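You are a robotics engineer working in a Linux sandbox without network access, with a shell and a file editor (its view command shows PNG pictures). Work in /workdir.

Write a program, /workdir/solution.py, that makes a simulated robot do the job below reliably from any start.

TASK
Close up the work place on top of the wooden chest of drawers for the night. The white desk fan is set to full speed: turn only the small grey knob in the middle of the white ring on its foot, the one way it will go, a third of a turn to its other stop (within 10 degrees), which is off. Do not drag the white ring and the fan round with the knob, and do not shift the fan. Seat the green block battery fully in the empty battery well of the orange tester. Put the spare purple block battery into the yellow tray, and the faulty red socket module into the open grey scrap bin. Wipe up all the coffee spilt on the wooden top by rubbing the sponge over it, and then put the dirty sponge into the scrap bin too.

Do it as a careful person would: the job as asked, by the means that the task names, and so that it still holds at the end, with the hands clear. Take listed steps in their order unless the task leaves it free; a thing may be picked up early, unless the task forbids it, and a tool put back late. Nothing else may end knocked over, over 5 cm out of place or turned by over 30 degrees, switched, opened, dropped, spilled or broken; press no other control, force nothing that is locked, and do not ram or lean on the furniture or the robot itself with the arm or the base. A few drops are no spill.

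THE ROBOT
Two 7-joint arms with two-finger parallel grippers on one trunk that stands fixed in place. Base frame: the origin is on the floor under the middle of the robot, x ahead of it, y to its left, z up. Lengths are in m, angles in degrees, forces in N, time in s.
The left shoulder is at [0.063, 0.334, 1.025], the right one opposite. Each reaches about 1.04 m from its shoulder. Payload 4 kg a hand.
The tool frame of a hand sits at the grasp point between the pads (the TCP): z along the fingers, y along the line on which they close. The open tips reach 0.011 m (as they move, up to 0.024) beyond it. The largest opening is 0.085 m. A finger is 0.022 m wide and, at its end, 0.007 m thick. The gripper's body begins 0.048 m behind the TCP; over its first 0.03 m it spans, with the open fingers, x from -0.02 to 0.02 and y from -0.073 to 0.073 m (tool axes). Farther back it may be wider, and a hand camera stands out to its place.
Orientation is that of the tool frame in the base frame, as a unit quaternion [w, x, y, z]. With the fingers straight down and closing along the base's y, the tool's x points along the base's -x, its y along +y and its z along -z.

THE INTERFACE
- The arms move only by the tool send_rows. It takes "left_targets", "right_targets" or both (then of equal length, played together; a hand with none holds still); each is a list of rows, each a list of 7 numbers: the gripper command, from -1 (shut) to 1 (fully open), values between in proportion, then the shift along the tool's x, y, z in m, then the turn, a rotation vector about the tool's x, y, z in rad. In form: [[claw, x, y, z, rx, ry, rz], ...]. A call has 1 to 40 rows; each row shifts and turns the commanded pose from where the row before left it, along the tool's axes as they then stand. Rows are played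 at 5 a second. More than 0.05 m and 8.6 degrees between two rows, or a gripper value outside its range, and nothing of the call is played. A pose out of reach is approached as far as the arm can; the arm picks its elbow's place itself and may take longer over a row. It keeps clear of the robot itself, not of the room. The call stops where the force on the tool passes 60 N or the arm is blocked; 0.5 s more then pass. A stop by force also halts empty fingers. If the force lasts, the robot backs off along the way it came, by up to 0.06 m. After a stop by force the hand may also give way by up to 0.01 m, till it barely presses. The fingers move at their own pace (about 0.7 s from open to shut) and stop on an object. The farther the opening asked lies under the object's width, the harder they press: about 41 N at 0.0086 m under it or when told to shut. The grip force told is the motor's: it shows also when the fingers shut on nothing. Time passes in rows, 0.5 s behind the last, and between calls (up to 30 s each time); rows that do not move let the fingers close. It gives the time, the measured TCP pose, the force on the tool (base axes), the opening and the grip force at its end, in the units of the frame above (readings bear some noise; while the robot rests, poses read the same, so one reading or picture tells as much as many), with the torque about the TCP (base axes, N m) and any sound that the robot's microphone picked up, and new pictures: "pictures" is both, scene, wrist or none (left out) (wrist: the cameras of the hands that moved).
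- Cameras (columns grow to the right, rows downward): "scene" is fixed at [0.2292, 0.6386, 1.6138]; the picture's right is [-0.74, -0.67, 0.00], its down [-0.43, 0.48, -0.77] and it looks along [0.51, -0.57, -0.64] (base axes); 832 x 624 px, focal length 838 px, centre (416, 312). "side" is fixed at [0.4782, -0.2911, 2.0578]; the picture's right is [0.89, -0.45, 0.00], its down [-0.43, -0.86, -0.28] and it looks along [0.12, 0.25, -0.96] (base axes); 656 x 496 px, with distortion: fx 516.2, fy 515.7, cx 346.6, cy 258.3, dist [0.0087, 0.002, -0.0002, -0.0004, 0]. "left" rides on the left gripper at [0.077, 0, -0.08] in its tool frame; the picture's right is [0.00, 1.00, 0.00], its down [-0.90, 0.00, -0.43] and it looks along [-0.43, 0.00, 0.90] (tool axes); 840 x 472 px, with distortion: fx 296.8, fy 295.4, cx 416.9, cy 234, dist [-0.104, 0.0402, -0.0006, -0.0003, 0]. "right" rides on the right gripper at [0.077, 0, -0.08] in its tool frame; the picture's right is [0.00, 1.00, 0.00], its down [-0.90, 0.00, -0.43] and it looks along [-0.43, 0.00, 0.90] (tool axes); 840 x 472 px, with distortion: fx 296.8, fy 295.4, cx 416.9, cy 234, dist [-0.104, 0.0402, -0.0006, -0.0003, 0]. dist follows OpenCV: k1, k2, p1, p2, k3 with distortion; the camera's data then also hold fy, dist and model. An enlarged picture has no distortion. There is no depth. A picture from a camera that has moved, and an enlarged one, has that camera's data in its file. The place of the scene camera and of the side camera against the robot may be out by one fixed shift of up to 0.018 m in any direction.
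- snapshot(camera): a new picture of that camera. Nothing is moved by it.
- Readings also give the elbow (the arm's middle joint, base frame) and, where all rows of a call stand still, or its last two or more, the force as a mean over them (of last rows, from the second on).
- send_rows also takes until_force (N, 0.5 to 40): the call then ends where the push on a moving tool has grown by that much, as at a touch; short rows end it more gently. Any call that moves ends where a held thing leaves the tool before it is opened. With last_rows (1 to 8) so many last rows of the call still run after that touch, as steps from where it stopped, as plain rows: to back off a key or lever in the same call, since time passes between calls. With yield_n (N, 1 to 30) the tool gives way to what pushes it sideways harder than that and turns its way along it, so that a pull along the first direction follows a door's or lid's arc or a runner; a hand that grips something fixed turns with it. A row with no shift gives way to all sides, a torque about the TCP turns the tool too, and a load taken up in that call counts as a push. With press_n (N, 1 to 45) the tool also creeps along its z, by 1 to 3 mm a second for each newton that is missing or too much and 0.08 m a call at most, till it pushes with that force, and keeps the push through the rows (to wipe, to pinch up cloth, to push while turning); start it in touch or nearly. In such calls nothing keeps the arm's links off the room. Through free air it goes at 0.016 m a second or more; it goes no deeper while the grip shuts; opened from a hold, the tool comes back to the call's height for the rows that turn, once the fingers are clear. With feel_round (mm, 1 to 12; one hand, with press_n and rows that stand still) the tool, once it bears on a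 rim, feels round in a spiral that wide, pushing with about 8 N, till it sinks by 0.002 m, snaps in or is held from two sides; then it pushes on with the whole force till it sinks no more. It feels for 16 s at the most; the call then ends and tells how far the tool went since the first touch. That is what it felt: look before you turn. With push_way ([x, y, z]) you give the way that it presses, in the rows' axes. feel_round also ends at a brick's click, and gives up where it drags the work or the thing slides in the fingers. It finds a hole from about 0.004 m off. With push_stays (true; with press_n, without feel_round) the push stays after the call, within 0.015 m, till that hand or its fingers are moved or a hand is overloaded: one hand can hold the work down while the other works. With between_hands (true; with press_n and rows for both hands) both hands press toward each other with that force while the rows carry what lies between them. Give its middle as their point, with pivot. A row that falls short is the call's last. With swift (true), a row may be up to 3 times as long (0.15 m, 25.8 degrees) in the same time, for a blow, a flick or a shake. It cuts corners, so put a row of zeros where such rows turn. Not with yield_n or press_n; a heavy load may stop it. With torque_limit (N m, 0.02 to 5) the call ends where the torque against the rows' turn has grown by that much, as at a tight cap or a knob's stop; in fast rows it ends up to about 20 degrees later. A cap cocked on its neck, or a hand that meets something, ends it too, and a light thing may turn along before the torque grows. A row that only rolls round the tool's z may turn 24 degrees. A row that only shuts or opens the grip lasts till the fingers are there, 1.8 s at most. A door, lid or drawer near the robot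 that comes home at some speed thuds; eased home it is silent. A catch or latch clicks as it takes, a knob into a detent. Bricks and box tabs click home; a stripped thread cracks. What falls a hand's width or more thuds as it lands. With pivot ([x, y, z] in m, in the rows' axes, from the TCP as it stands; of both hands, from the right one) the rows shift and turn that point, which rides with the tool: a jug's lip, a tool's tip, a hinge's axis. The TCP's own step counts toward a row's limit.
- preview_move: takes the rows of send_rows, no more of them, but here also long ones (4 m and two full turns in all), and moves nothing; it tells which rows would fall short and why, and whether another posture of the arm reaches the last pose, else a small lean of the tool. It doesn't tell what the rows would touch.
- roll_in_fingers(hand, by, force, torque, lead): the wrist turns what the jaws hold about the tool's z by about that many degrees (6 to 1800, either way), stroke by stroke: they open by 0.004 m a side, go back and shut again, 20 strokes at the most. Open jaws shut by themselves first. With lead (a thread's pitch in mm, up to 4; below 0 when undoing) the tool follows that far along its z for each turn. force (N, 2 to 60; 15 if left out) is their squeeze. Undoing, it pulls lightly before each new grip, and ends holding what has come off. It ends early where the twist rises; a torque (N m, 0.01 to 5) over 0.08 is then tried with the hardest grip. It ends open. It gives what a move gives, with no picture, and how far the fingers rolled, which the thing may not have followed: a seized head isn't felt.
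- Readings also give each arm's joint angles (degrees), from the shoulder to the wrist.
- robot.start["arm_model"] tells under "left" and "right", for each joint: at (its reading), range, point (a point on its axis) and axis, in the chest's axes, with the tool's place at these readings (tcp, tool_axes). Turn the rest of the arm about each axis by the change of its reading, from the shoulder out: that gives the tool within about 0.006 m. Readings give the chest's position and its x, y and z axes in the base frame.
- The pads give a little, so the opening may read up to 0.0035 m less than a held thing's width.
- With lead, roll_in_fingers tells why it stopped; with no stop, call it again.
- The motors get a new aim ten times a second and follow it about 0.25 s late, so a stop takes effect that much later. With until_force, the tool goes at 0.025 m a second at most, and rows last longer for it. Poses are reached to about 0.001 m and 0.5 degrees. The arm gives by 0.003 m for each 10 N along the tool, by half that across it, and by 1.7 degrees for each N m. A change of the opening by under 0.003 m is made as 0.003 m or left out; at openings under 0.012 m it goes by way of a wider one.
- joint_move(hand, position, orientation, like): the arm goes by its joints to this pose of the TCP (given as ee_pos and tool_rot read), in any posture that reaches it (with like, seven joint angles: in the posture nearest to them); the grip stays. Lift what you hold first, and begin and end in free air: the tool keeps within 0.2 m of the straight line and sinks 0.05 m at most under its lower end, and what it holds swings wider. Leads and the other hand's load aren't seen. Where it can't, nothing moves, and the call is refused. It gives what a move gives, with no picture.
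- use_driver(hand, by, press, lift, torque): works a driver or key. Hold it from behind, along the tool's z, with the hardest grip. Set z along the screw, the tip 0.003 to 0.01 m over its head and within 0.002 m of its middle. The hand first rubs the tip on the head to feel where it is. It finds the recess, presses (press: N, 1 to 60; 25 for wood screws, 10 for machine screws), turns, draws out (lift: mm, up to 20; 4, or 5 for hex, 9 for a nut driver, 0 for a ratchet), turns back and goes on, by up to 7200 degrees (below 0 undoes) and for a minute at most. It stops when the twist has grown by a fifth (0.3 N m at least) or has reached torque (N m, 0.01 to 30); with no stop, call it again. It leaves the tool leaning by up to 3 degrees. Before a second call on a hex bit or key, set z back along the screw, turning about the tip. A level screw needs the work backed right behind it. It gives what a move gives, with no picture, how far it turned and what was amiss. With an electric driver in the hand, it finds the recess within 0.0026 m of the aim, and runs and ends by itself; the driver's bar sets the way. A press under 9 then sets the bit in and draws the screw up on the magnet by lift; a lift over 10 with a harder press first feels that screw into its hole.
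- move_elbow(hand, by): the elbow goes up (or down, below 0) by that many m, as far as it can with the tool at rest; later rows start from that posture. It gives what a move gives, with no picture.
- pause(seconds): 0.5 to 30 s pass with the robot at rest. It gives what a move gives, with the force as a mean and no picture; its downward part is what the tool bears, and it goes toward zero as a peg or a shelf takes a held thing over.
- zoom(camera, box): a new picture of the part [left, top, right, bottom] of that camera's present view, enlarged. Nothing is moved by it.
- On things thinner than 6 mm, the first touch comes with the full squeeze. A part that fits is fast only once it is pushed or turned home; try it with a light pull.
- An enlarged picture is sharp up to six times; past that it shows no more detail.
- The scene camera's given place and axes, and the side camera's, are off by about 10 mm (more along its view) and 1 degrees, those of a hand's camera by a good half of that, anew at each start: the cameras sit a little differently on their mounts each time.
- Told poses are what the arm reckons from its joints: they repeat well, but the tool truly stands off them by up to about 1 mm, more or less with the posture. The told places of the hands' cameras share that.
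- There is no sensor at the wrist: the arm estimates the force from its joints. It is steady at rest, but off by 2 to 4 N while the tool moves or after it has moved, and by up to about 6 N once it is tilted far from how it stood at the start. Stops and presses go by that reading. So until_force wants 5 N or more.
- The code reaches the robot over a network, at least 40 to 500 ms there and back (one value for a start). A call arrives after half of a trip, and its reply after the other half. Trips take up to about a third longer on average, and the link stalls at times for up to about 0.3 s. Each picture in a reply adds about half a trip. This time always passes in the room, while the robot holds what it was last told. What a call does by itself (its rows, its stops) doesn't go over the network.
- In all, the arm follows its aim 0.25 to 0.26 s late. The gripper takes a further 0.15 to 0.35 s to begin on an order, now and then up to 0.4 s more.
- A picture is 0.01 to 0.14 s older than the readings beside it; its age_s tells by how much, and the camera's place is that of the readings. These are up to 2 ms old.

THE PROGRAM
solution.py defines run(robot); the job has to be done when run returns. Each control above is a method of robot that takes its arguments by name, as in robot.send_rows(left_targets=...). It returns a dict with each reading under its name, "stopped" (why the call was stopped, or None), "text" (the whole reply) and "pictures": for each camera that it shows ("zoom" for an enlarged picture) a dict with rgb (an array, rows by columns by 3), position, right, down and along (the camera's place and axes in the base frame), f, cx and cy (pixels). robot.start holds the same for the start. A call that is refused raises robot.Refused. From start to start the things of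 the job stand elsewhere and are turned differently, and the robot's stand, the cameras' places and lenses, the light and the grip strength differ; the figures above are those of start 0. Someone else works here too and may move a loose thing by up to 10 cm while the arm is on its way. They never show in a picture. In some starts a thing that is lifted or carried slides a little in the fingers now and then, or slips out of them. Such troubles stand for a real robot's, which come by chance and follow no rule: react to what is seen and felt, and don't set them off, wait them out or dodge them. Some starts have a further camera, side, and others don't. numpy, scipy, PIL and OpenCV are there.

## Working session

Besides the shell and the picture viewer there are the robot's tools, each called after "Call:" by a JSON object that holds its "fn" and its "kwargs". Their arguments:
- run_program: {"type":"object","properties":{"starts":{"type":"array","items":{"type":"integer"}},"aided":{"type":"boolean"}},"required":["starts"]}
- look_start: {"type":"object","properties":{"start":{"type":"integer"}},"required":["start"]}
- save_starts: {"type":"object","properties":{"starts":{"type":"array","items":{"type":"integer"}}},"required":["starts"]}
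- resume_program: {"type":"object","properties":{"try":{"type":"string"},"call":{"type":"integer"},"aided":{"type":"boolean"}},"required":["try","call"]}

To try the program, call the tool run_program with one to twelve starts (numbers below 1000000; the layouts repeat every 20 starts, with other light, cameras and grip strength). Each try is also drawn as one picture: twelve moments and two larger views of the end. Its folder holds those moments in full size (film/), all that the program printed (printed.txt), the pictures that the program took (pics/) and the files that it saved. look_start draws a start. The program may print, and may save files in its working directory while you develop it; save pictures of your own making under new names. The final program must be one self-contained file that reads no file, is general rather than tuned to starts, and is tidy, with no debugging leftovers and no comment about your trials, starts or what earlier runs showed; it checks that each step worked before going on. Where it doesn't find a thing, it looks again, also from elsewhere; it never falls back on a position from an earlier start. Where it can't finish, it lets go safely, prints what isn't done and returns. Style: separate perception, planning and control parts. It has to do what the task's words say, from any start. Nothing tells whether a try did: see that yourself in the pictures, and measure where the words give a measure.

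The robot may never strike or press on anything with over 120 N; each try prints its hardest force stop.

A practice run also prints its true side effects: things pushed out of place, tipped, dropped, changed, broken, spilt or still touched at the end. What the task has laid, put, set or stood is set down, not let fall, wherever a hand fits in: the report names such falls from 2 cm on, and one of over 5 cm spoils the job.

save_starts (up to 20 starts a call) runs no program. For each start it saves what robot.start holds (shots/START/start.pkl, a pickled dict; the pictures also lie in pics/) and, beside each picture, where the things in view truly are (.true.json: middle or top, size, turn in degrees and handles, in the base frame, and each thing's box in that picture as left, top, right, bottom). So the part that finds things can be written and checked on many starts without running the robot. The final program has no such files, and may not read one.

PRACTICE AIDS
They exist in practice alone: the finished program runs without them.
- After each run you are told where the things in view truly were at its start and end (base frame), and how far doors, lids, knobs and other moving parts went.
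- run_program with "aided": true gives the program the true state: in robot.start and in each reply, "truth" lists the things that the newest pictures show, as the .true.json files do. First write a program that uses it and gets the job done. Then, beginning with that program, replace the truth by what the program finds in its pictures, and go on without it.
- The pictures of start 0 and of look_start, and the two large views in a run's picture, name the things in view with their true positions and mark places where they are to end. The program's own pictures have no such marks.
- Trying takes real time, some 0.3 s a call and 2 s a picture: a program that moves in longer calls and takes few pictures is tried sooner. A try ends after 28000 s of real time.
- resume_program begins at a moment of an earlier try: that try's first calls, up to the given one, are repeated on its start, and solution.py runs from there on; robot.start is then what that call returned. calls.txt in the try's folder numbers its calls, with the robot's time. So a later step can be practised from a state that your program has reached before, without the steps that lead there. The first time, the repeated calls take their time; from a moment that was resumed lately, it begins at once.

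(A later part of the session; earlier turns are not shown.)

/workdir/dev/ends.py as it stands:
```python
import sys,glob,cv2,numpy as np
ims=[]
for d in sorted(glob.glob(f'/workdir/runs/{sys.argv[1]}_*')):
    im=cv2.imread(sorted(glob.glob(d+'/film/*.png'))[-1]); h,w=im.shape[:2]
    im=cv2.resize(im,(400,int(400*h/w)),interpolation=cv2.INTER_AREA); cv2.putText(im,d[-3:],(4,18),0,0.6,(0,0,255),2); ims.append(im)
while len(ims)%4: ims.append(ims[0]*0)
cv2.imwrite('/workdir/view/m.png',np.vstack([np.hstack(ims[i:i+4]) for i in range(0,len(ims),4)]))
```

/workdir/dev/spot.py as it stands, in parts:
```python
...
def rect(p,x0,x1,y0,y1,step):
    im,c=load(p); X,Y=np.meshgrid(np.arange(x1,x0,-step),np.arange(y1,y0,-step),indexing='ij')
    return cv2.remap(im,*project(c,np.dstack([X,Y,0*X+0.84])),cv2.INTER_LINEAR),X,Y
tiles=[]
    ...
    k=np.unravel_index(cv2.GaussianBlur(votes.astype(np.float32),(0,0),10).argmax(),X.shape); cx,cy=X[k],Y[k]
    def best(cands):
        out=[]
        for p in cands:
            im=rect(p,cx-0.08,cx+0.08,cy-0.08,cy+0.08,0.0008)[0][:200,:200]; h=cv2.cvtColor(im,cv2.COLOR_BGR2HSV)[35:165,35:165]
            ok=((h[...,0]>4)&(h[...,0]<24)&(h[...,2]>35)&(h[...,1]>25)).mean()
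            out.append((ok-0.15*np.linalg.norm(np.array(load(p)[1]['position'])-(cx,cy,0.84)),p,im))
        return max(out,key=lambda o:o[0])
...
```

View /workdir/view/m.png

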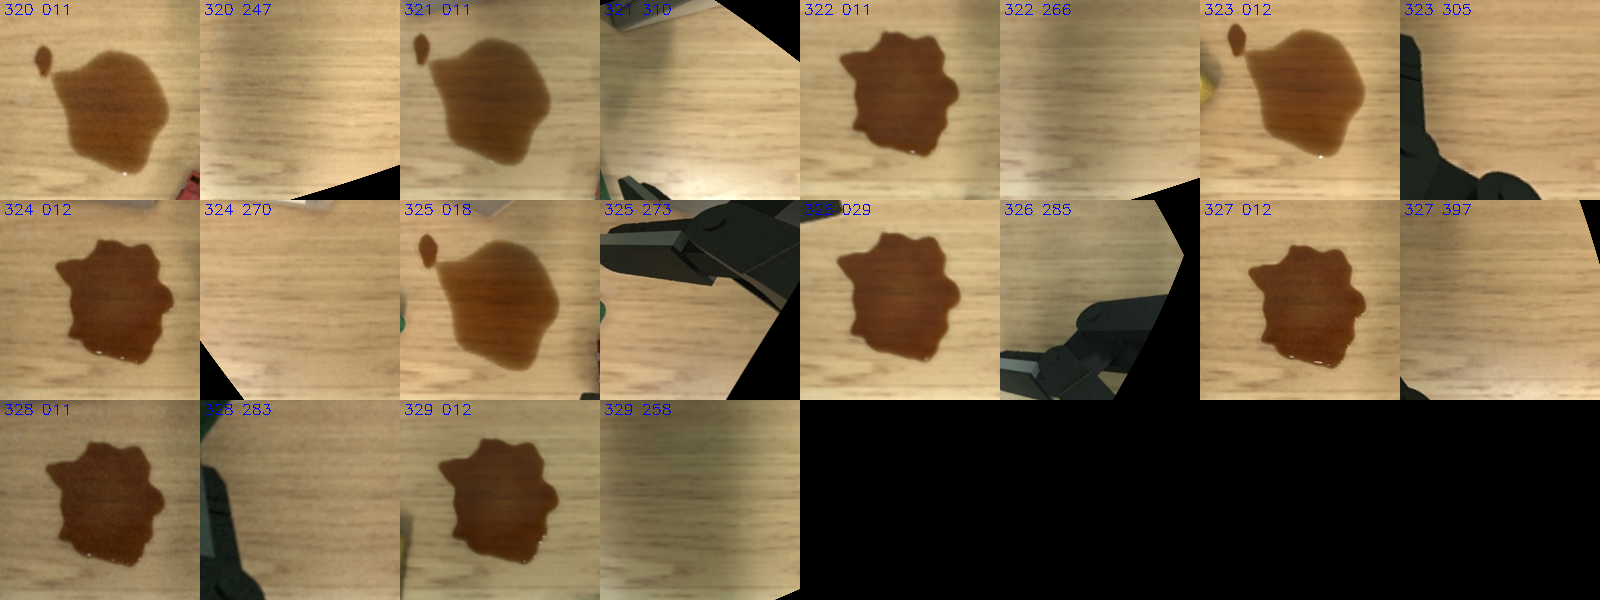

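Call:
{"fn": "run_program", "kwargs": {"starts": [330,331,332,333,334,335,336,337,338,339]}}

```text
start 330: the program ran to its end; ended at 488 s after 276 calls; force stops 0; side effects: sponge was let fall 3 cm into its place; picture: runs/050_start330/film.png
truly, at the start (base frame, m): desk fan speed dial middle [0.747, -0.413, 0.887], turned to 120.0 degrees (shut 0.0, open 120.0); block battery middle [0.633, 0.011, 0.848], turned 98.0 degrees; battery well top [0.731, -0.115, 0.86], turned 180.0 degrees; block battery middle [0.616, -0.376, 0.848], turned -53.0 degrees; parts tray middle [0.89, -0.07, 0.848], turned -90.0 degrees; socket module middle [0.812, 0.146, 0.849], turned -151.0 degrees; scrap bin middle [0.93, 0.21, 0.902], turned -180.0 degrees; sponge middle [0.643, 0.263, 0.856]
truly, at the end (base frame, m): desk fan speed dial middle [0.747, -0.413, 0.887], turned to 0.0 degrees (shut 0.0, open 120.0); block battery middle [0.725, -0.116, 0.868], turned 180.0 degrees; battery well top [0.725, -0.116, 0.86], turned 178.0 degrees; block battery middle [0.904, -0.093, 0.85], turned 37.0 degrees; parts tray middle [0.89, -0.07, 0.848], turned -90.0 degrees; socket module middle [0.973, 0.18, 0.853], turned 0.0 degrees; scrap bin middle [0.93, 0.21, 0.902], turned -180.0 degrees; sponge middle [0.951, 0.224, 0.86]; desk fan vanes middle [0.774, -0.42, 1.105], turned to 536962.5 degrees (shut 0.0, open 180.0); kitchen scale tare button middle [0.634, 0.415, 0.859], slid to -0.0 (shut 0.0, open 0.002); kitchen scale middle [0.72, 0.47, 0.849], turned -90.0 degrees; desk fan middle [0.815, -0.431, 1.039], turned -105.0 degrees; tester switch middle [0.67, -0.074, 0.881], slid to 0.0 (shut 0.0, open 0.016); continuity tester middle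 [0.695, -0.09, 0.861], turned 178.0 degrees
truly, parts that move: desk fan speed dial turns from 0 (shut) to 120 (open) degrees: 120 at the start, -0 to 120 on the way, 0 at the end; desk fan vanes turns from 0 (shut) to 180 (open) degrees: 109493 at the start, 109493 to 536962 on the way, 536962 at the end; tester switch slides from 0 (shut) to 16 (open) mm: 0 at the start, 0 to 0 on the way, 0 at the end; kitchen scale tare button slides from 0 (shut) to 2 (open) mm: -0 at the start, -0 to -0 on the way, -0 at the end; top left drawer unit drawer slides from 0 (shut) to 353 (open) mm: 0 at the start, 0 to 0 on the way, 0 at the end; top right drawer unit drawer slides from 0 (shut) to 353 (open) mm: 0 at the start, 0 to 0 on the way, 0 at the end; brass terminal screw turns from 0 (shut) to 720 (open) degrees: 0 at the start, 0 to 0 on the way, 0 at the end; silver terminal screw turns from 0 (shut) to 720 (open) degrees: 0 at the start, 0 to 0 on the way, 0 at the end

start 331: the program ran to its end; ended at 363 s after 233 calls; force stops 0; side effects: none; picture: runs/050_start331/film.png
truly, at the start (base frame, m): desk fan speed dial middle [0.697, -0.413, 0.887], turned to 120.0 degrees (shut 0.0, open 120.0); block battery middle [0.634, 0.004, 0.848], turned 103.0 degrees; battery well top [0.681, -0.115, 0.86], turned 180.0 degrees; block battery middle [0.594, -0.37, 0.848], turned 77.0 degrees; parts tray middle [0.84, -0.07, 0.848], turned -90.0 degrees; socket module middle [0.58, -0.002, 0.849], turned -125.0 degrees; scrap bin middle [0.88, 0.132, 0.902], turned 174.0 degrees; sponge middle [0.652, 0.239, 0.856]; tester switch middle [0.624, -0.074, 0.881], slid to 0.0 (shut 0.0, open 0.016); continuity tester middle [0.65,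 -0.09, 0.861], turned 180.0 degrees
truly, at the end (base frame, m): desk fan speed dial middle [0.697, -0.413, 0.887], turned to 0.1 degrees (shut 0.0, open 120.0); block battery middle [0.678, -0.115, 0.868], turned 179.0 degrees; battery well top [0.678, -0.116, 0.86], turned 179.0 degrees; block battery middle [0.858, -0.064, 0.85], turned 100.0 degrees; parts tray middle [0.84, -0.07, 0.848], turned -90.0 degrees; socket module middle [0.914, 0.164, 0.853], turned -175.0 degrees; scrap bin middle [0.88, 0.132, 0.902], turned 174.0 degrees; sponge middle [0.86, 0.118, 0.86]; desk fan vanes middle [0.724, -0.421, 1.105], turned to 453964.9 degrees (shut 0.0, open 180.0); kitchen scale tare button middle [0.584, 0.415, 0.859], slid to -0.0 (shut 0.0, open 0.002); desk fan middle [0.764, -0.432, 1.039], turned -105.0 degrees; kitchen scale middle [0.67, 0.47, 0.849], turned -90.0 degrees; tester switch middle [0.622, -0.074, 0.881], slid to 0.0 (shut 0.0, open 0.016); continuity tester middle [0.647, -0.09, 0.861], turned 179.0 degrees
truly, parts that move: desk fan speed dial turns from 0 (shut) to 120 (open) degrees: 120 at the start, 0.1 to 120 on the way, 0.1 at the end; tester switch slides from 0 (shut) to 16 (open) mm: 0 at the start, 0 to 0 on the way, 0 at the end; desk fan vanes turns from 0 (shut) to 180 (open) degrees: 108398 at the start, 108398 to 453965 on the way, 453965 at the end; kitchen scale tare button slides from 0 (shut) to 2 (open) mm: -0 at the start, -0 to -0 on the way, -0 at the end; top left drawer unit drawer slides from 0 (shut) to 353 (open) mm: 0 at the start, 0 to 0 on the way, 0 at the end; silver terminal screw turns from 0 (shut) to 720 (open) degrees: 0 at the start, 0 to 0 on the way, 0 at the end; brass terminal screw turns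 from 0 (shut) to 720 (open) degrees: 0 at the start, 0 to 0 on the way, 0 at the end; top right drawer unit drawer slides from 0 (shut) to 353 (open) mm: 0 at the start, 0 to 0 on the way, 0 at the end

start 332: the program ran to its end; ended at 428 s after 308 calls; force stops 0; side effects: none; picture: runs/050_start332/film.png
truly, at the start (base frame, m): desk fan speed dial middle [0.697, -0.463, 0.887], turned to 120.0 degrees (shut 0.0, open 120.0); block battery middle [0.562, -0.367, 0.848], turned -15.0 degrees; battery well top [0.681, -0.165, 0.86], turned 180.0 degrees; block battery middle [0.676, -0.258, 0.848], turned 154.0 degrees; parts tray middle [0.84, -0.12, 0.848], turned -90.0 degrees; socket module middle [0.76, -0.059, 0.849], turned 53.0 degrees; scrap bin middle [0.92, 0.144, 0.902], turned 0.0 degrees; sponge middle [0.669, 0.204, 0.856]; tester switch middle [0.624, -0.124, 0.881], slid to 0.0 (shut 0.0, open 0.016)
truly, at the end (base frame, m): desk fan speed dial middle [0.697, -0.463, 0.887], turned to 0.2 degrees (shut 0.0, open 120.0); block battery middle [0.677, -0.165, 0.868], turned 179.0 degrees; battery well top [0.677, -0.166, 0.86], turned 179.0 degrees; block battery middle [0.829, -0.152, 0.85], turned 153.0 degrees; parts tray middle [0.84, -0.121, 0.848], turned -90.0 degrees; socket module middle [0.965, 0.13, 0.853], turned -167.0 degrees; scrap bin middle [0.92, 0.144, 0.902], turned 0.0 degrees; sponge middle [0.937, 0.158, 0.871]; desk fan vanes middle [0.724, -0.471, 1.105], turned to 434692.0 degrees (shut 0.0, open 180.0); kitchen scale tare button middle [0.584, 0.365, 0.859], slid to -0.0 (shut 0.0, open 0.002); kitchen scale middle [0.67, 0.42, 0.849], turned -90.0 degrees; desk fan middle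 [0.764, -0.482, 1.039], turned -105.0 degrees; tester switch middle [0.621, -0.124, 0.881], slid to 0.0 (shut 0.0, open 0.016); continuity tester middle [0.647, -0.14, 0.861], turned 179.0 degrees; parts bin middle [0.7, 0.78, 1.16], turned -90.0 degrees
truly, parts that move: desk fan speed dial turns from 0 (shut) to 120 (open) degrees: 120 at the start, 0.2 to 120 on the way, 0.2 at the end; tester switch slides from 0 (shut) to 16 (open) mm: 0 at the start, 0 to 0 on the way, 0 at the end; desk fan vanes turns from 0 (shut) to 180 (open) degrees: 107092 at the start, 107092 to 434692 on the way, 434692 at the end; kitchen scale tare button slides from 0 (shut) to 2 (open) mm: -0 at the start, -0 to -0 on the way, -0 at the end; top left drawer unit drawer slides from 0 (shut) to 353 (open) mm: 0 at the start, 0 to 0 on the way, 0 at the end; brass terminal screw turns from 0 (shut) to 720 (open) degrees: 0 at the start, 0 to 0 on the way, -0 at the end; silver terminal screw turns from 0 (shut) to 720 (open) degrees: 0 at the start, 0 to 0 on the way, 0 at the end; top right drawer unit drawer slides from 0 (shut) to 353 (open) mm: 0 at the start, 0 to 0 on the way, 0 at the end

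start 333: the program ran to its end; ended at 419 s after 291 calls; force stops 0; side effects: none; picture: runs/050_start333/film.png
truly, at the start (base frame, m): desk fan speed dial middle [0.697, -0.363, 0.887], turned to 120.0 degrees (shut 0.0, open 120.0); block battery middle [0.668, -0.175, 0.848], turned -19.0 degrees; battery well top [0.681, -0.065, 0.86], turned 180.0 degrees; block battery middle [0.742, -0.187, 0.848], turned -18.0 degrees; parts tray middle [0.84, -0.02, 0.848], turned -90.0 degrees; socket module middle [0.655, 0.079, 0.849], turned 106.0 degrees; scrap bin middle [0.868, 0.231, 0.902], turned -6.0 degrees; sponge middle [0.687, 0.357, 0.856]; tester switch middle [0.624, -0.024, 0.881], slid to 0.0 (shut 0.0, open 0.016)
truly, at the end (base frame, m): desk fan speed dial middle [0.697, -0.363, 0.887], turned to 0.2 degrees (shut 0.0, open 120.0); block battery middle [0.677, -0.066, 0.868], turned 179.0 degrees; battery well top [0.677, -0.066, 0.86], turned 179.0 degrees; block battery middle [0.85, -0.046, 0.85], turned 22.0 degrees; parts tray middle [0.84, -0.02, 0.848], turned -90.0 degrees; socket module middle [0.906, 0.257, 0.853], turned 126.0 degrees; scrap bin middle [0.868, 0.231, 0.902], turned -6.0 degrees; sponge middle [0.877, 0.233, 0.871]; desk fan vanes middle [0.724, -0.371, 1.105], turned to 462264.5 degrees (shut 0.0, open 180.0); kitchen scale tare button middle [0.584, 0.465, 0.859], slid to -0.0 (shut 0.0, open 0.002); desk fan middle [0.764, -0.382, 1.039], turned -105.0 degrees; kitchen scale middle [0.67, 0.52, 0.849], turned -90.0 degrees
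truly, parts that move: desk fan speed dial turns from 0 (shut) to 120 (open) degrees: 120 at the start, 0.2 to 120 on the way, 0.2 at the end; tester switch slides from 0 (shut) to 16 (open) mm: 0 at the start, 0 to 0 on the way, 0 at the end; desk fan vanes turns from 0 (shut) to 180 (open) degrees: 109493 at the start, 109493 to 462264 on the way, 462264 at the end; kitchen scale tare button slides from 0 (shut) to 2 (open) mm: -0 at the start, -0 to -0 on the way, -0 at the end; brass terminal screw turns from 0 (shut) to 720 (open) degrees: 0 at the start, 0 to 0 on the way, 0 at the end; silver terminal screw turns from 0 (shut) to 720 (open) degrees: 0 at the start, 0 to 0 on the way, 0 at the end; top left drawer unit drawer slides from 0 (shut) to 353 (open) mm: 0 at the start, 0 to 0 on the way, 0 at the end; top right drawer unit drawer slides from 0 (shut) to 353 (open) mm: 0 at the start, 0 to 0 on the way, 0 at the end

start 334: the program ran to its end; ended at 387 s after 290 calls; force stops 0; side effects: none; picture: runs/050_start334/film.png
truly, at the start (base frame, m): desk fan speed dial middle [0.747, -0.413, 0.887], turned to 120.0 degrees (shut 0.0, open 120.0); block battery middle [0.621, -0.286, 0.848], turned -155.0 degrees; battery well top [0.731, -0.115, 0.86], turned 180.0 degrees; block battery middle [0.734, -0.225, 0.848], turned -4.0 degrees; parts tray middle [0.89, -0.07, 0.848], turned -90.0 degrees; socket module middle [0.704, 0.026, 0.849], turned 118.0 degrees; scrap bin middle [0.95, 0.277, 0.902], turned -11.0 degrees; sponge middle [0.665, 0.315, 0.856]
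truly, at the end (base frame, m): desk fan speed dial middle [0.747, -0.413, 0.887], turned to 0.0 degrees (shut 0.0, open 120.0); block battery middle [0.728, -0.115, 0.868], turned 180.0 degrees; battery well top [0.728, -0.116, 0.86], turned 179.0 degrees; block battery middle [0.903, -0.048, 0.85], turned -36.0 degrees; parts tray middle [0.89, -0.07, 0.848], turned -90.0 degrees; socket module middle [0.942, 0.206, 0.855], turned -53.0 degrees; scrap bin middle [0.95, 0.277, 0.902], turned -11.0 degrees; sponge middle [0.955, 0.266, 0.898]; desk fan vanes middle [0.774, -0.421, 1.105], turned to 435720.2 degrees (shut 0.0, open 180.0); kitchen scale tare button middle [0.634, 0.415, 0.859], slid to -0.0 (shut 0.0, open 0.002); kitchen scale middle [0.72, 0.47, 0.849], turned -90.0 degrees; desk fan middle [0.814, -0.432, 1.039], turned -105.0 degrees; tester switch middle [0.672, -0.074, 0.881], slid to 0.0 (shut 0.0, open 0.016)
truly, parts that move: desk fan speed dial turns from 0 (shut) to 120 (open) degrees: 120 at the start, 0 to 120 on the way, 0 at the end; desk fan vanes turns from 0 (shut) to 180 (open) degrees: 108145 at the start, 108145 to 435720 on the way, 435720 at the end; tester switch slides from 0 (shut) to 16 (open) mm: 0 at the start, 0 to 0 on the way, 0 at the end; kitchen scale tare button slides from 0 (shut) to 2 (open) mm: -0 at the start, -0 to -0 on the way, -0 at the end; top left drawer unit drawer slides from 0 (shut) to 353 (open) mm: 0 at the start, 0 to 0 on the way, 0 at the end; brass terminal screw turns from 0 (shut) to 720 (open) degrees: 0 at the start, 0 to 0 on the way, 0 at the end; silver terminal screw turns from 0 (shut) to 720 (open) degrees: 0 at the start, 0 to 0 on the way, 0 at the end; top right drawer unit drawer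 slides from 0 (shut) to 353 (open) mm: 0 at the start, 0 to 0 on the way, 0 at the end

start 335: the program ran to its end; ended at 448 s after 293 calls; force stops 0; side effects: none; picture: runs/050_start335/film.png
truly, at the start (base frame, m): desk fan speed dial middle [0.697, -0.413, 0.887], turned to 120.0 degrees (shut 0.0, open 120.0); block battery middle [0.562, -0.379, 0.848], turned -86.0 degrees; battery well top [0.681, -0.115, 0.86], turned 180.0 degrees; block battery middle [0.737, -0.224, 0.848], turned 168.0 degrees; parts tray middle [0.84, -0.07, 0.848], turned -90.0 degrees; socket module middle [0.597, 0.179, 0.849], turned 106.0 degrees; scrap bin middle [0.849, 0.175, 0.902], turned -13.0 degrees; sponge middle [0.685, 0.294, 0.856]; tester switch middle [0.624, -0.074, 0.881], slid to 0.0 (shut 0.0, open 0.016)
truly, at the end (base frame, m): desk fan speed dial middle [0.697, -0.413, 0.887], turned to 0.0 degrees (shut 0.0, open 120.0); block battery middle [0.678, -0.116, 0.868], turned 179.0 degrees; battery well top [0.678, -0.116, 0.86], turned 179.0 degrees; block battery middle [0.852, -0.094, 0.85], turned -132.0 degrees; parts tray middle [0.84, -0.07, 0.848], turned -90.0 degrees; socket module middle [0.876, 0.151, 0.853], turned 35.0 degrees; scrap bin middle [0.849, 0.175, 0.902], turned -13.0 degrees; sponge middle [0.855, 0.177, 0.872]; desk fan vanes middle [0.724, -0.421, 1.105], turned to 483954.3 degrees (shut 0.0, open 180.0); kitchen scale tare button middle [0.584, 0.415, 0.859], slid to -0.0 (shut 0.0, open 0.002); desk fan middle [0.764, -0.432, 1.039], turned -105.0 degrees; kitchen scale middle [0.67, 0.47, 0.849], turned -90.0 degrees; tester switch middle [0.622, -0.074, 0.881], slid to 0.0 (shut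 0.0, open 0.016); continuity tester middle [0.647, -0.09, 0.861], turned 179.0 degrees
truly, parts that move: desk fan speed dial turns from 0 (shut) to 120 (open) degrees: 120 at the start, 0 to 120 on the way, 0 at the end; tester switch slides from 0 (shut) to 16 (open) mm: 0 at the start, 0 to 0 on the way, 0 at the end; desk fan vanes turns from 0 (shut) to 180 (open) degrees: 108187 at the start, 108187 to 483954 on the way, 483954 at the end; kitchen scale tare button slides from 0 (shut) to 2 (open) mm: -0 at the start, -0 to -0 on the way, -0 at the end; top left drawer unit drawer slides from 0 (shut) to 353 (open) mm: 0 at the start, 0 to 0 on the way, 0 at the end; silver terminal screw turns from 0 (shut) to 720 (open) degrees: 0 at the start, 0 to 0 on the way, 0 at the end; brass terminal screw turns from 0 (shut) to 720 (open) degrees: 0 at the start, 0 to 0 on the way, 0 at the end; top right drawer unit drawer slides from 0 (shut) to 353 (open) mm: 0 at the start, 0 to 0 on the way, 0 at the end

start 336: the program ran to its end; ended at 450 s after 282 calls; force stops 0; side effects: none; picture: runs/050_start336/film.png
truly, at the start (base frame, m): desk fan speed dial middle [0.697, -0.413, 0.887], turned to 120.0 degrees (shut 0.0, open 120.0); block battery middle [0.579, -0.288, 0.848], turned -99.0 degrees; battery well top [0.681, -0.115, 0.86], turned 180.0 degrees; block battery middle [0.703, -0.209, 0.848], turned 9.0 degrees; parts tray middle [0.84, -0.07, 0.848], turned -90.0 degrees; socket module middle [0.839, 0.035, 0.849], turned 44.0 degrees; scrap bin middle [0.892, 0.216, 0.902], turned 3.0 degrees; sponge middle [0.668, 0.289, 0.856]; tester switch middle [0.624, -0.074, 0.881], slid to 0.0 (shut 0.0, open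 0.016); continuity tester middle [0.65, -0.09, 0.861], turned 180.0 degrees
truly, at the end (base frame, m): desk fan speed dial middle [0.697, -0.413, 0.887], turned to 0.1 degrees (shut 0.0, open 120.0); block battery middle [0.677, -0.116, 0.868], turned 179.0 degrees; battery well top [0.678, -0.116, 0.86], turned 179.0 degrees; block battery middle [0.853, -0.094, 0.85], turned 38.0 degrees; parts tray middle [0.84, -0.07, 0.848], turned -90.0 degrees; socket module middle [0.93, 0.223, 0.853], turned 59.0 degrees; scrap bin middle [0.892, 0.216, 0.902], turned 3.0 degrees; sponge middle [0.903, 0.233, 0.873]; desk fan vanes middle [0.724, -0.421, 1.105], turned to 453982.2 degrees (shut 0.0, open 180.0); kitchen scale tare button middle [0.584, 0.415, 0.859], slid to -0.0 (shut 0.0, open 0.002); desk fan middle [0.764, -0.432, 1.039], turned -105.0 degrees; kitchen scale middle [0.67, 0.47, 0.849], turned -90.0 degrees; tester switch middle [0.622, -0.074, 0.881], slid to 0.0 (shut 0.0, open 0.016); continuity tester middle [0.647, -0.09, 0.861], turned 179.0 degrees
truly, parts that move: desk fan speed dial turns from 0 (shut) to 120 (open) degrees: 120 at the start, 0.1 to 120 on the way, 0.1 at the end; tester switch slides from 0 (shut) to 16 (open) mm: 0 at the start, 0 to 0 on the way, 0 at the end; desk fan vanes turns from 0 (shut) to 180 (open) degrees: 80720.9 at the start, 80720.9 to 453982 on the way, 453982 at the end; kitchen scale tare button slides from 0 (shut) to 2 (open) mm: -0 at the start, -0 to -0 on the way, -0 at the end; top left drawer unit drawer slides from 0 (shut) to 353 (open) mm: 0 at the start, 0 to 0 on the way, 0 at the end; silver terminal screw turns from 0 (shut) to 720 (open) degrees: 0 at the start, 0 to 0 on the way, 0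 at the end; brass terminal screw turns from 0 (shut) to 720 (open) degrees: 0 at the start, 0 to 0 on the way, 0 at the end; top right drawer unit drawer slides from 0 (shut) to 353 (open) mm: 0 at the start, 0 to 0 on the way, 0 at the end

start 337: the program ran to its end; ended at 416 s after 229 calls; force stops 0; side effects: none; picture: runs/050_start337/film.png
truly, at the start (base frame, m): desk fan speed dial middle [0.697, -0.413, 0.887], turned to 120.0 degrees (shut 0.0, open 120.0); block battery middle [0.561, -0.359, 0.848], turned 66.0 degrees; battery well top [0.681, -0.115, 0.86], turned 180.0 degrees; block battery middle [0.59, -0.29, 0.848], turned -103.0 degrees; parts tray middle [0.84, -0.07, 0.848], turned -90.0 degrees; socket module middle [0.566, 0.066, 0.849], turned -32.0 degrees; scrap bin middle [0.884, 0.142, 0.902], turned -173.0 degrees; sponge middle [0.621, 0.285, 0.856]; tester switch middle [0.624, -0.074, 0.881], slid to 0.0 (shut 0.0, open 0.016); desk fan vanes middle [0.724, -0.421, 1.105], turned to 47638.4 degrees (shut 0.0, open 180.0); continuity tester middle [0.65, -0.09, 0.861], turned 180.0 degrees
truly, at the end (base frame, m): desk fan speed dial middle [0.697, -0.413, 0.887], turned to 0.0 degrees (shut 0.0, open 120.0); block battery middle [0.678, -0.116, 0.868], turned 180.0 degrees; battery well top [0.679, -0.116, 0.86], turned 179.0 degrees; block battery middle [0.852, -0.095, 0.85], turned 47.0 degrees; parts tray middle [0.84, -0.07, 0.848], turned -90.0 degrees; socket module middle [0.916, 0.129, 0.853], turned -40.0 degrees; scrap bin middle [0.884, 0.142, 0.902], turned -173.0 degrees; sponge middle [0.896, 0.16, 0.873]; desk fan vanes middle [0.724, -0.421, 1.105], turned to 467780.9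 degrees (shut 0.0, open 180.0); kitchen scale tare button middle [0.584, 0.415, 0.859], slid to -0.0 (shut 0.0, open 0.002); desk fan middle [0.764, -0.432, 1.039], turned -105.0 degrees; kitchen scale middle [0.67, 0.47, 0.849], turned -90.0 degrees; tester switch middle [0.622, -0.074, 0.881], slid to 0.0 (shut 0.0, open 0.016); continuity tester middle [0.648, -0.09, 0.861], turned 179.0 degrees
truly, parts that move: desk fan speed dial turns from 0 (shut) to 120 (open) degrees: 120 at the start, -0 to 120 on the way, 0 at the end; tester switch slides from 0 (shut) to 16 (open) mm: 0 at the start, 0 to 0 on the way, 0 at the end; desk fan vanes turns from 0 (shut) to 180 (open) degrees: 47638.4 at the start, 47638.4 to 467781 on the way, 467781 at the end; kitchen scale tare button slides from 0 (shut) to 2 (open) mm: -0 at the start, -0 to -0 on the way, -0 at the end; top left drawer unit drawer slides from 0 (shut) to 353 (open) mm: 0 at the start, 0 to 0 on the way, 0 at the end; brass terminal screw turns from 0 (shut) to 720 (open) degrees: 0 at the start, 0 to 0 on the way, 0 at the end; silver terminal screw turns from 0 (shut) to 720 (open) degrees: 0 at the start, 0 to 0 on the way, -0 at the end; top right drawer unit drawer slides from 0 (shut) to 353 (open) mm: 0 at the start, 0 to 0 on the way, 0 at the end

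start 338: the program ran to its end; ended at 358 s after 243 calls; force stops 0; side effects: none; picture: runs/050_start338/film.png
truly, at the start (base frame, m): desk fan speed dial middle [0.697, -0.463, 0.887], turned to 120.0 degrees (shut 0.0, open 120.0); block battery middle [0.599, -0.277, 0.848], turned -121.0 degrees; battery well top [0.681, -0.165, 0.86], turned 180.0 degrees; block battery middle [0.681, -0.264, 0.848], turned 49.0 degrees; parts tray middle [0.84, -0.12, 0.848], turned -90.0 degrees; socket module middle [0.754, -0.139, 0.849], turned 89.0 degrees; scrap bin middle [0.815, 0.131, 0.902], turned 1.0 degrees; sponge middle [0.624, 0.26, 0.856]; tester switch middle [0.624, -0.124, 0.881], slid to 0.0 (shut 0.0, open 0.016)
truly, at the end (base frame, m): desk fan speed dial middle [0.697, -0.463, 0.887], turned to 0.1 degrees (shut 0.0, open 120.0); block battery middle [0.679, -0.165, 0.868], turned 179.0 degrees; battery well top [0.679, -0.166, 0.86], turned 179.0 degrees; block battery middle [0.828, -0.151, 0.85], turned -26.0 degrees; parts tray middle [0.84, -0.12, 0.848], turned -90.0 degrees; socket module middle [0.854, 0.138, 0.853], turned 84.0 degrees; scrap bin middle [0.815, 0.131, 0.902], turned 1.0 degrees; sponge middle [0.804, 0.127, 0.869]; desk fan vanes middle [0.724, -0.47, 1.105], turned to 431021.1 degrees (shut 0.0, open 180.0); kitchen scale tare button middle [0.584, 0.365, 0.859], slid to -0.0 (shut 0.0, open 0.002); kitchen scale middle [0.67, 0.42, 0.849], turned -90.0 degrees; desk fan middle [0.765, -0.481, 1.039], turned -105.0 degrees; tester switch middle [0.623, -0.124, 0.881], slid to 0.0 (shut 0.0, open 0.016); continuity tester middle [0.649, -0.14, 0.861], turned 179.0 degrees; parts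 bin middle [0.7, 0.78, 1.16], turned -90.0 degrees
truly, parts that move: desk fan speed dial turns from 0 (shut) to 120 (open) degrees: 120 at the start, 0.1 to 120 on the way, 0.1 at the end; tester switch slides from 0 (shut) to 16 (open) mm: 0 at the start, 0 to 0 on the way, 0 at the end; desk fan vanes turns from 0 (shut) to 180 (open) degrees: 106039 at the start, 106039 to 431021 on the way, 431021 at the end; kitchen scale tare button slides from 0 (shut) to 2 (open) mm: -0 at the start, -0 to -0 on the way, -0 at the end; top left drawer unit drawer slides from 0 (shut) to 353 (open) mm: 0 at the start, 0 to 0 on the way, 0 at the end; brass terminal screw turns from 0 (shut) to 720 (open) degrees: 0 at the start, 0 to 0 on the way, 0 at the end; silver terminal screw turns from 0 (shut) to 720 (open) degrees: 0 at the start, 0 to 0 on the way, 0 at the end; top right drawer unit drawer slides from 0 (shut) to 353 (open) mm: 0 at the start, 0 to 0 on the way, 0 at the end

start 339: the program ran to its end; ended at 432 s after 272 calls; force stops 0; side effects: sponge was let fall 2 cm into its place; picture: runs/050_start339/film.png
truly, at the start (base frame, m): desk fan speed dial middle [0.697, -0.463, 0.887], turned to 120.0 degrees (shut 0.0, open 120.0); block battery middle [0.571, -0.319, 0.848], turned -153.0 degrees; battery well top [0.681, -0.165, 0.86], turned 180.0 degrees; block battery middle [0.633, -0.25, 0.848], turned 88.0 degrees; parts tray middle [0.84, -0.12, 0.848], turned -90.0 degrees; socket module middle [0.946, -0.032, 0.849], turned 142.0 degrees; scrap bin middle [0.908, 0.217, 0.902], turned -5.0 degrees; sponge middle [0.634, 0.243, 0.856]; tester switch middle [0.624, -0.124, 0.881], slid to 0.0 (shut 0.0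, open 0.016); desk fan vanes middle [0.724, -0.471, 1.105], turned to 48144.2 degrees (shut 0.0, open 180.0); continuity tester middle [0.65, -0.14, 0.861], turned 180.0 degrees
truly, at the end (base frame, m): desk fan speed dial middle [0.697, -0.463, 0.887], turned to 0.4 degrees (shut 0.0, open 120.0); block battery middle [0.678, -0.166, 0.868], turned 180.0 degrees; battery well top [0.678, -0.166, 0.86], turned 179.0 degrees; block battery middle [0.852, -0.145, 0.85], turned -139.0 degrees; parts tray middle [0.84, -0.12, 0.848], turned -90.0 degrees; socket module middle [0.948, 0.218, 0.853], turned 13.0 degrees; scrap bin middle [0.908, 0.217, 0.902], turned -5.0 degrees; sponge middle [0.912, 0.22, 0.874]; desk fan vanes middle [0.724, -0.471, 1.105], turned to 457211.5 degrees (shut 0.0, open 180.0); kitchen scale tare button middle [0.584, 0.365, 0.859], slid to -0.0 (shut 0.0, open 0.002); kitchen scale middle [0.67, 0.42, 0.849], turned -90.0 degrees; desk fan middle [0.765, -0.482, 1.039], turned -105.0 degrees; tester switch middle [0.622, -0.124, 0.881], slid to 0.0 (shut 0.0, open 0.016); continuity tester middle [0.648, -0.14, 0.861], turned 179.0 degrees
truly, parts that move: desk fan speed dial turns from 0 (shut) to 120 (open) degrees: 120 at the start, 0.4 to 120 on the way, 0.4 at the end; tester switch slides from 0 (shut) to 16 (open) mm: 0 at the start, 0 to 0 on the way, 0 at the end; desk fan vanes turns from 0 (shut) to 180 (open) degrees: 48144.2 at the start, 48144.2 to 457212 on the way, 457212 at the end; kitchen scale tare button slides from 0 (shut) to 2 (open) mm: -0 at the start, -0 to -0 on the way, -0 at the end; top left drawer unit drawer slides from 0 (shut) to 353 (open) mm: 0 at the start, 0 to 0 on the way, 0 at the end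; brass terminal screw turns from 0 (shut) to 720 (open) degrees: 0 at the start, 0 to 0 on the way, 0 at the end; silver terminal screw turns from 0 (shut) to 720 (open) degrees: 0 at the start, 0 to 0 on the way, -0 at the end; top right drawer unit drawer slides from 0 (shut) to 353 (open) mm: 0 at the start, 0 to 0 on the way, 0 at the end
```

```bash
cd /workdir; cat runs/050_*/printed.txt | wc -c; python3 dev/spot.py 050; cp view/m.png view/spot050.png; python3 dev/ends.py 050; md5sum solution.py dev/final_049.py runs/050_start330/solution.py; for d in runs/049_* runs/050_*; do echo -n "$(basename $d): "; grep -c -i -E "thud|left the tool|leaves|slip" $d/calls.txt; done | tr '\n' ' '; grep -v -E "send_rows$|snapshot$|preview_move$|zoom$|move_elbow$|joint_move$" runs/050_start332/calls.txt | head -5
```

```text
0
8de53a5fe8b090700f3d77be54bff30d  solution.py
8de53a5fe8b090700f3d77be54bff30d  dev/final_049.py
8de53a5fe8b090700f3d77be54bff30d  runs/050_start330/solution.py
049_start320: 0 049_start321: 0 049_start322: 0 049_start323: 0 049_start324: 0 049_start325: 0 049_start326: 0 049_start327: 0 049_start328: 0 049_start329: 0 050_start330: 0 050_start331: 0 050_start332: 0 050_start333: 0 050_start334: 0 050_start335: 0 050_start336: 0 050_start337: 0 050_start338: 0 050_start339: 0 
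```

View /workdir/view/spot050.png

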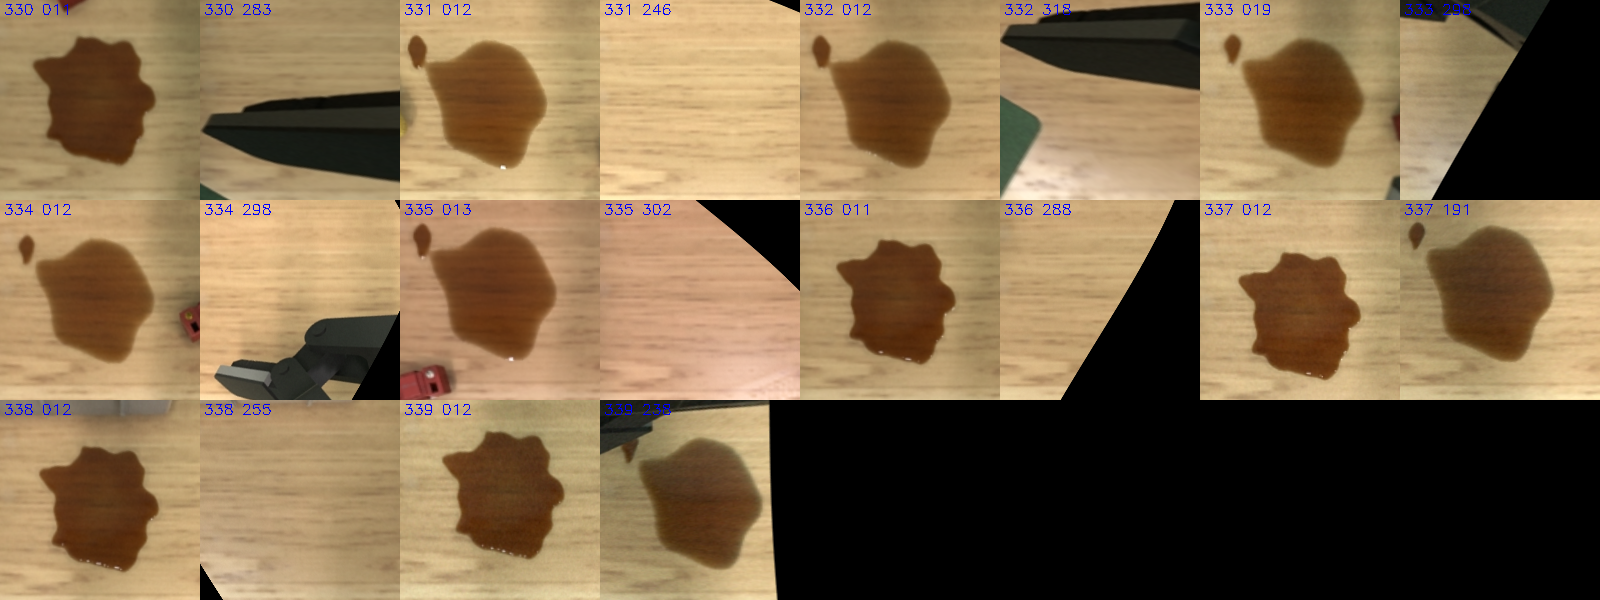

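View /workdir/view/m.png

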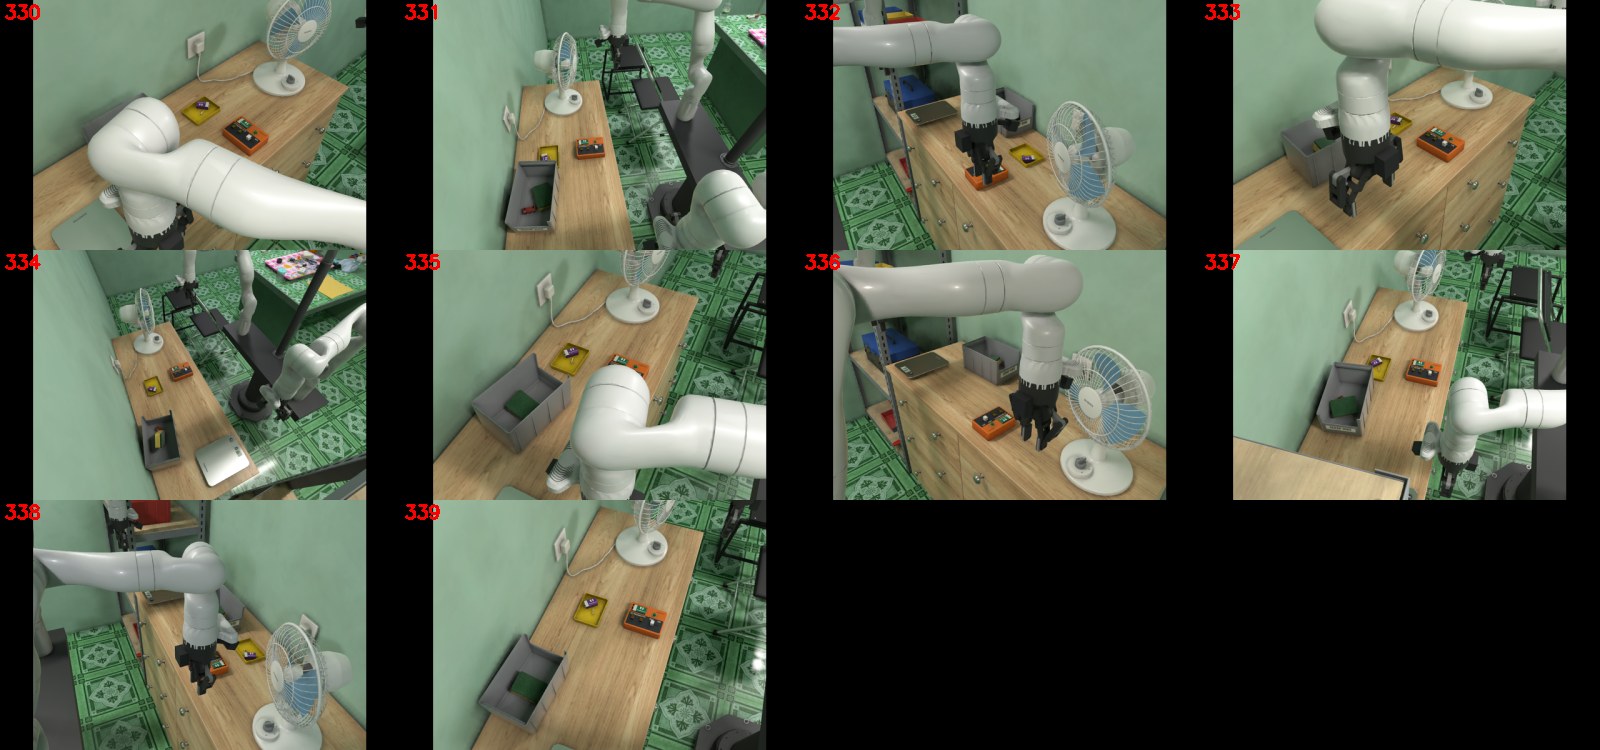

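```bash
cd /workdir; for s in 337 339; do echo $s: $(ls runs/050_start$s/pics | grep png | tail -14 | tr '\n' ' '); done; python3 - <<'EOF'
import re
s=open('/workdir/dev/spot.py').read()
a=s.index('    def best(cands)')
s=s[:a]+'''    numbers=[int(p.split('/')[-1][:3]) for p in ps]
    gap=[k for k in range(len(ps)-1) if numbers[k+1]-numbers[k]>19][-1]; after=ps[gap+1:]
    def crop(p): return rect(p,cx-0.08,cx+0.08,cy-0.08,cy+0.08,0.001)[0][:160,:160]
    def seen(im):
        h=cv2.cvtColor(im,cv2.COLOR_BGR2HSV); return (h[...,0]>3)&(h[...,0]<24)&(h[...,2]>45)&(h[...,1]>20)
    first=max(ps[:8],key=lambda p:seen(crop(p)).mean()); row=[first]; covered=np.zeros((160,160),bool)
    for _ in range(3):
        p=max([p for p in after if p not in row[1:]],key=lambda p:(seen(crop(p))&~covered).mean()+0.1*seen(crop(p)).mean()); covered|=seen(crop(p)); row.append(p)
    print(d[-3:],'wipe between pictures',numbers[gap],numbers[gap+1],'site seen afterwards %.3f'%covered[15:145,15:145].mean())
    for p in row:
        im=crop(p).copy(); cv2.putText(im,d[-3:]+' '+p.split('/')[-1][:3],(3,14),0,0.5,(255,0,0),1); tiles.append(im)
while len(tiles)%8: tiles.append(tiles[0]*0)
cv2.imwrite('/workdir/view/m.png',np.vstack([np.hstack(tiles[i:i+8]) for i in range(0,len(tiles),8)]))
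'''
open('/workdir/dev/spot.py','w').write(s)
EOF
python3 dev/spot.py 049; cp view/m.png view/spot049.png; python3 dev/spot.py 050; python3 -c "
import cv2,numpy as np
cv2.imwrite('/workdir/view/both.png',np.vstack([cv2.imread('/workdir/view/spot049.png'),cv2.imread('/workdir/view/m.png')]))"
```

```text
337: 171_left.png 179_left.png 186_left.png 191_left.png 193_left.png 195_left.png 242_left.png 245_left.png 249_left.png 256_left.png 258_left.png 260_left.png 262_left.png 264_left.png
339: 212_left.png 214_left.png 222_left.png 228_left.png 236_left.png 238_left.png 241_left.png 284_left.png 289_left.png 296_left.png 298_left.png 301_left.png 303_left.png 305_left.png
320 wipe between pictures 202 247 site seen afterwards 1.000
321 wipe between pictures 224 269 site seen afterwards 1.000
322 wipe between pictures 231 266 site seen afterwards 1.000
323 wipe between pictures 216 253 site seen afterwards 1.000
324 wipe between pictures 207 270 site seen afterwards 0.997
325 wipe between pictures 209 252 site seen afterwards 1.000
326 wipe between pictures 228 264 site seen afterwards 0.977
327 wipe between pictures 324 366 site seen afterwards 1.000
328 wipe between pictures 190 263 site seen afterwards 1.000
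329 wipe between pictures 190 258 site seen afterwards 0.904
330 wipe between pictures 196 251 site seen afterwards 1.000
331 wipe between pictures 203 246 site seen afterwards 1.000
332 wipe between pictures 241 284 site seen afterwards 1.000
333 wipe between pictures 208 262 site seen afterwards 1.000
334 wipe between pictures 205 275 site seen afterwards 1.000
335 wipe between pictures 198 270 site seen afterwards 1.000
336 wipe between pictures 214 259 site seen afterwards 1.000
337 wipe between pictures 195 242 site seen afterwards 1.000
338 wipe between pictures 204 255 site seen afterwards 1.000
339 wipe between pictures 241 284 site seen afterwards 1.000
```

View /workdir/view/both.png

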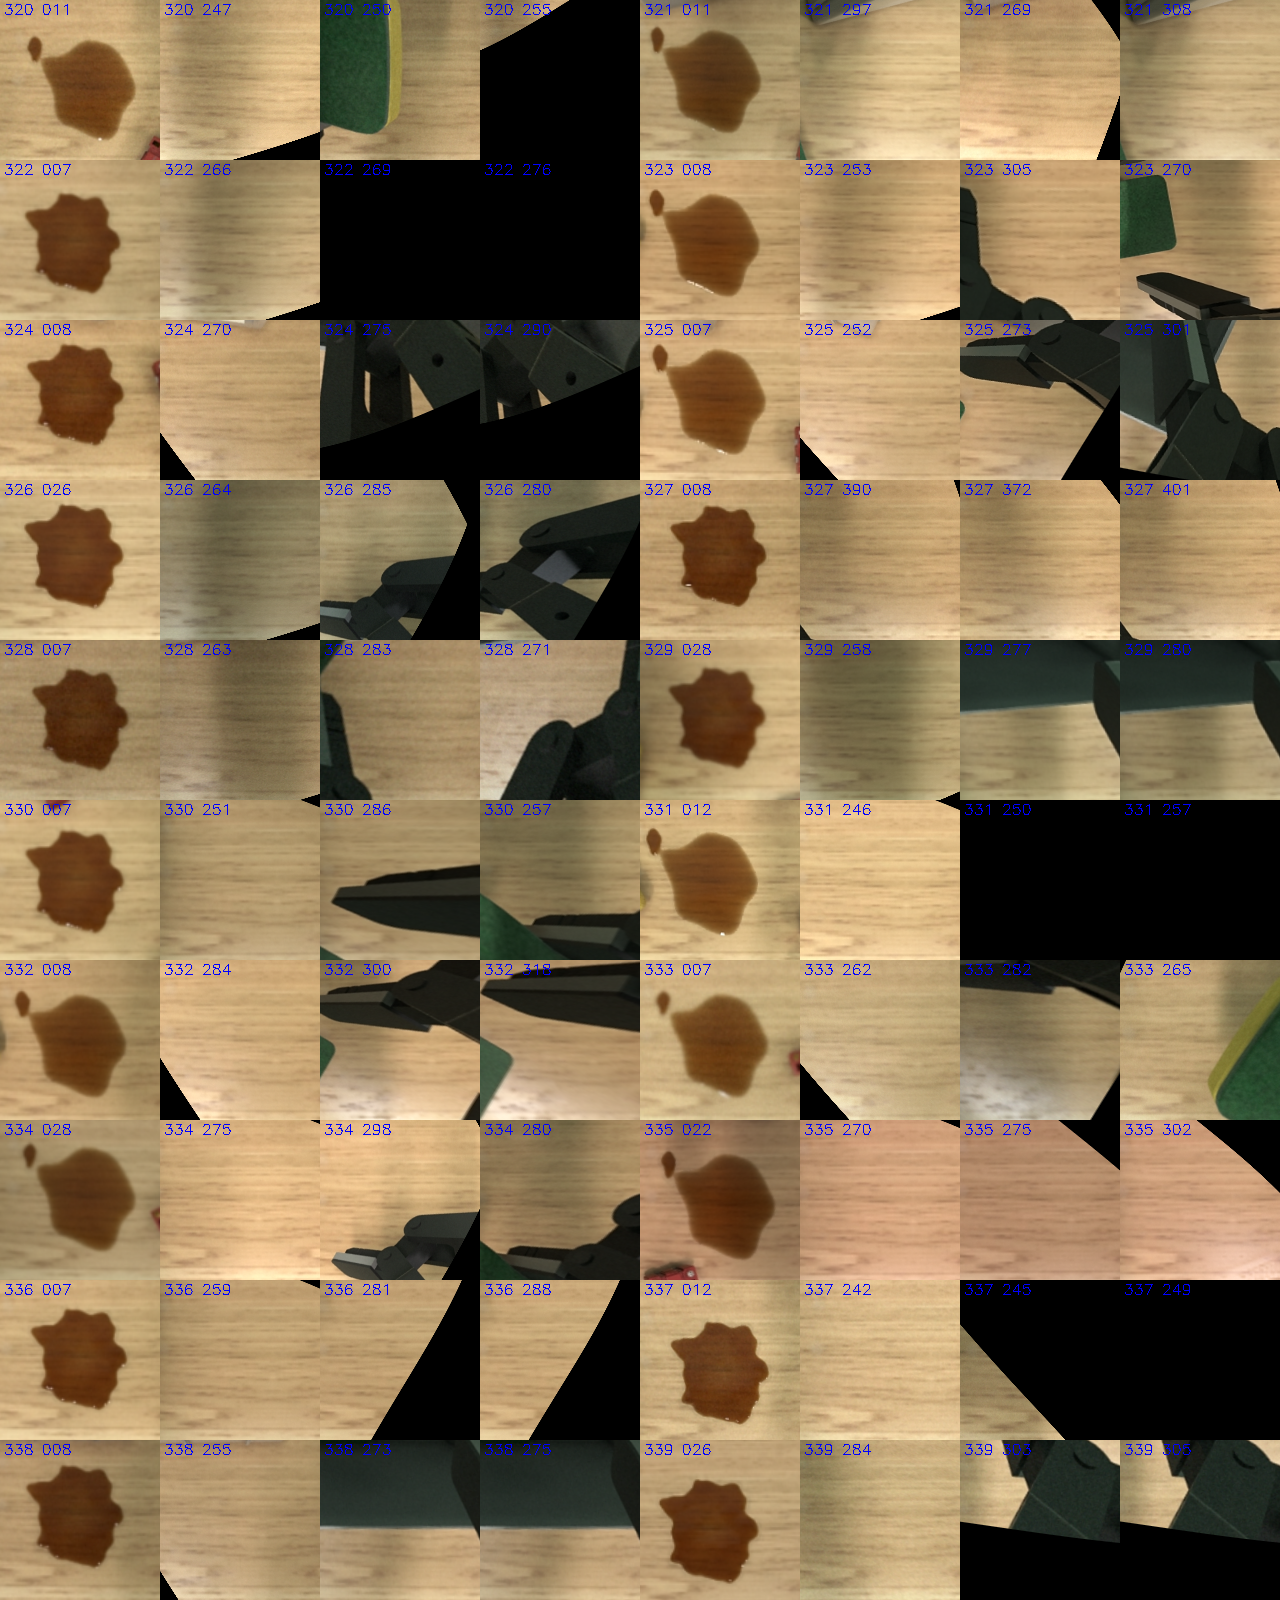

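```bash
cd /workdir; cat > dev/strip.py <<'EOF'
import sys,glob,cv2,numpy as np
d=glob.glob(f'/workdir/runs/*{sys.argv[1]}')[-1]; lo,hi=int(sys.argv[2]),int(sys.argv[3]); ims=[]
for p in sorted(glob.glob(d+'/pics/*.png')):
    n=p.split('/')[-1]
    if lo<=int(n[:3])<=hi and 'zoom' not in n:
        im=cv2.resize(cv2.imread(p),(280,157),interpolation=cv2.INTER_AREA); cv2.putText(im,n[:5],(3,14),0,0.5,(255,0,255),2); ims.append(im)
while len(ims)%6: ims.append(ims[0]*0)
cv2.imwrite('/workdir/view/m.png',np.vstack([np.hstack(ims[i:i+6]) for i in range(0,len(ims),6)]))
EOF
python3 dev/strip.py 049_start327 80 330; for d in runs/049_* runs/050_*; do echo "$(basename $d) $(ls $d/pics | grep -E '(left|right).png' | wc -l) $(ls $d/pics | grep -E 'zoom.png' | wc -l)"; done | tr '\n' ';'
```

```text
049_start320 42 6;049_start321 62 7;049_start322 49 6;049_start323 57 6;049_start324 42 6;049_start325 53 7;049_start326 56 7;049_start327 88 7;049_start328 44 6;049_start329 40 6;050_start330 52 6;050_start331 43 6;050_start332 61 7;050_start333 58 6;050_start334 52 6;050_start335 51 6;050_start336 55 6;050_start337 40 6;050_start338 45 6;050_start339 48 6;
```

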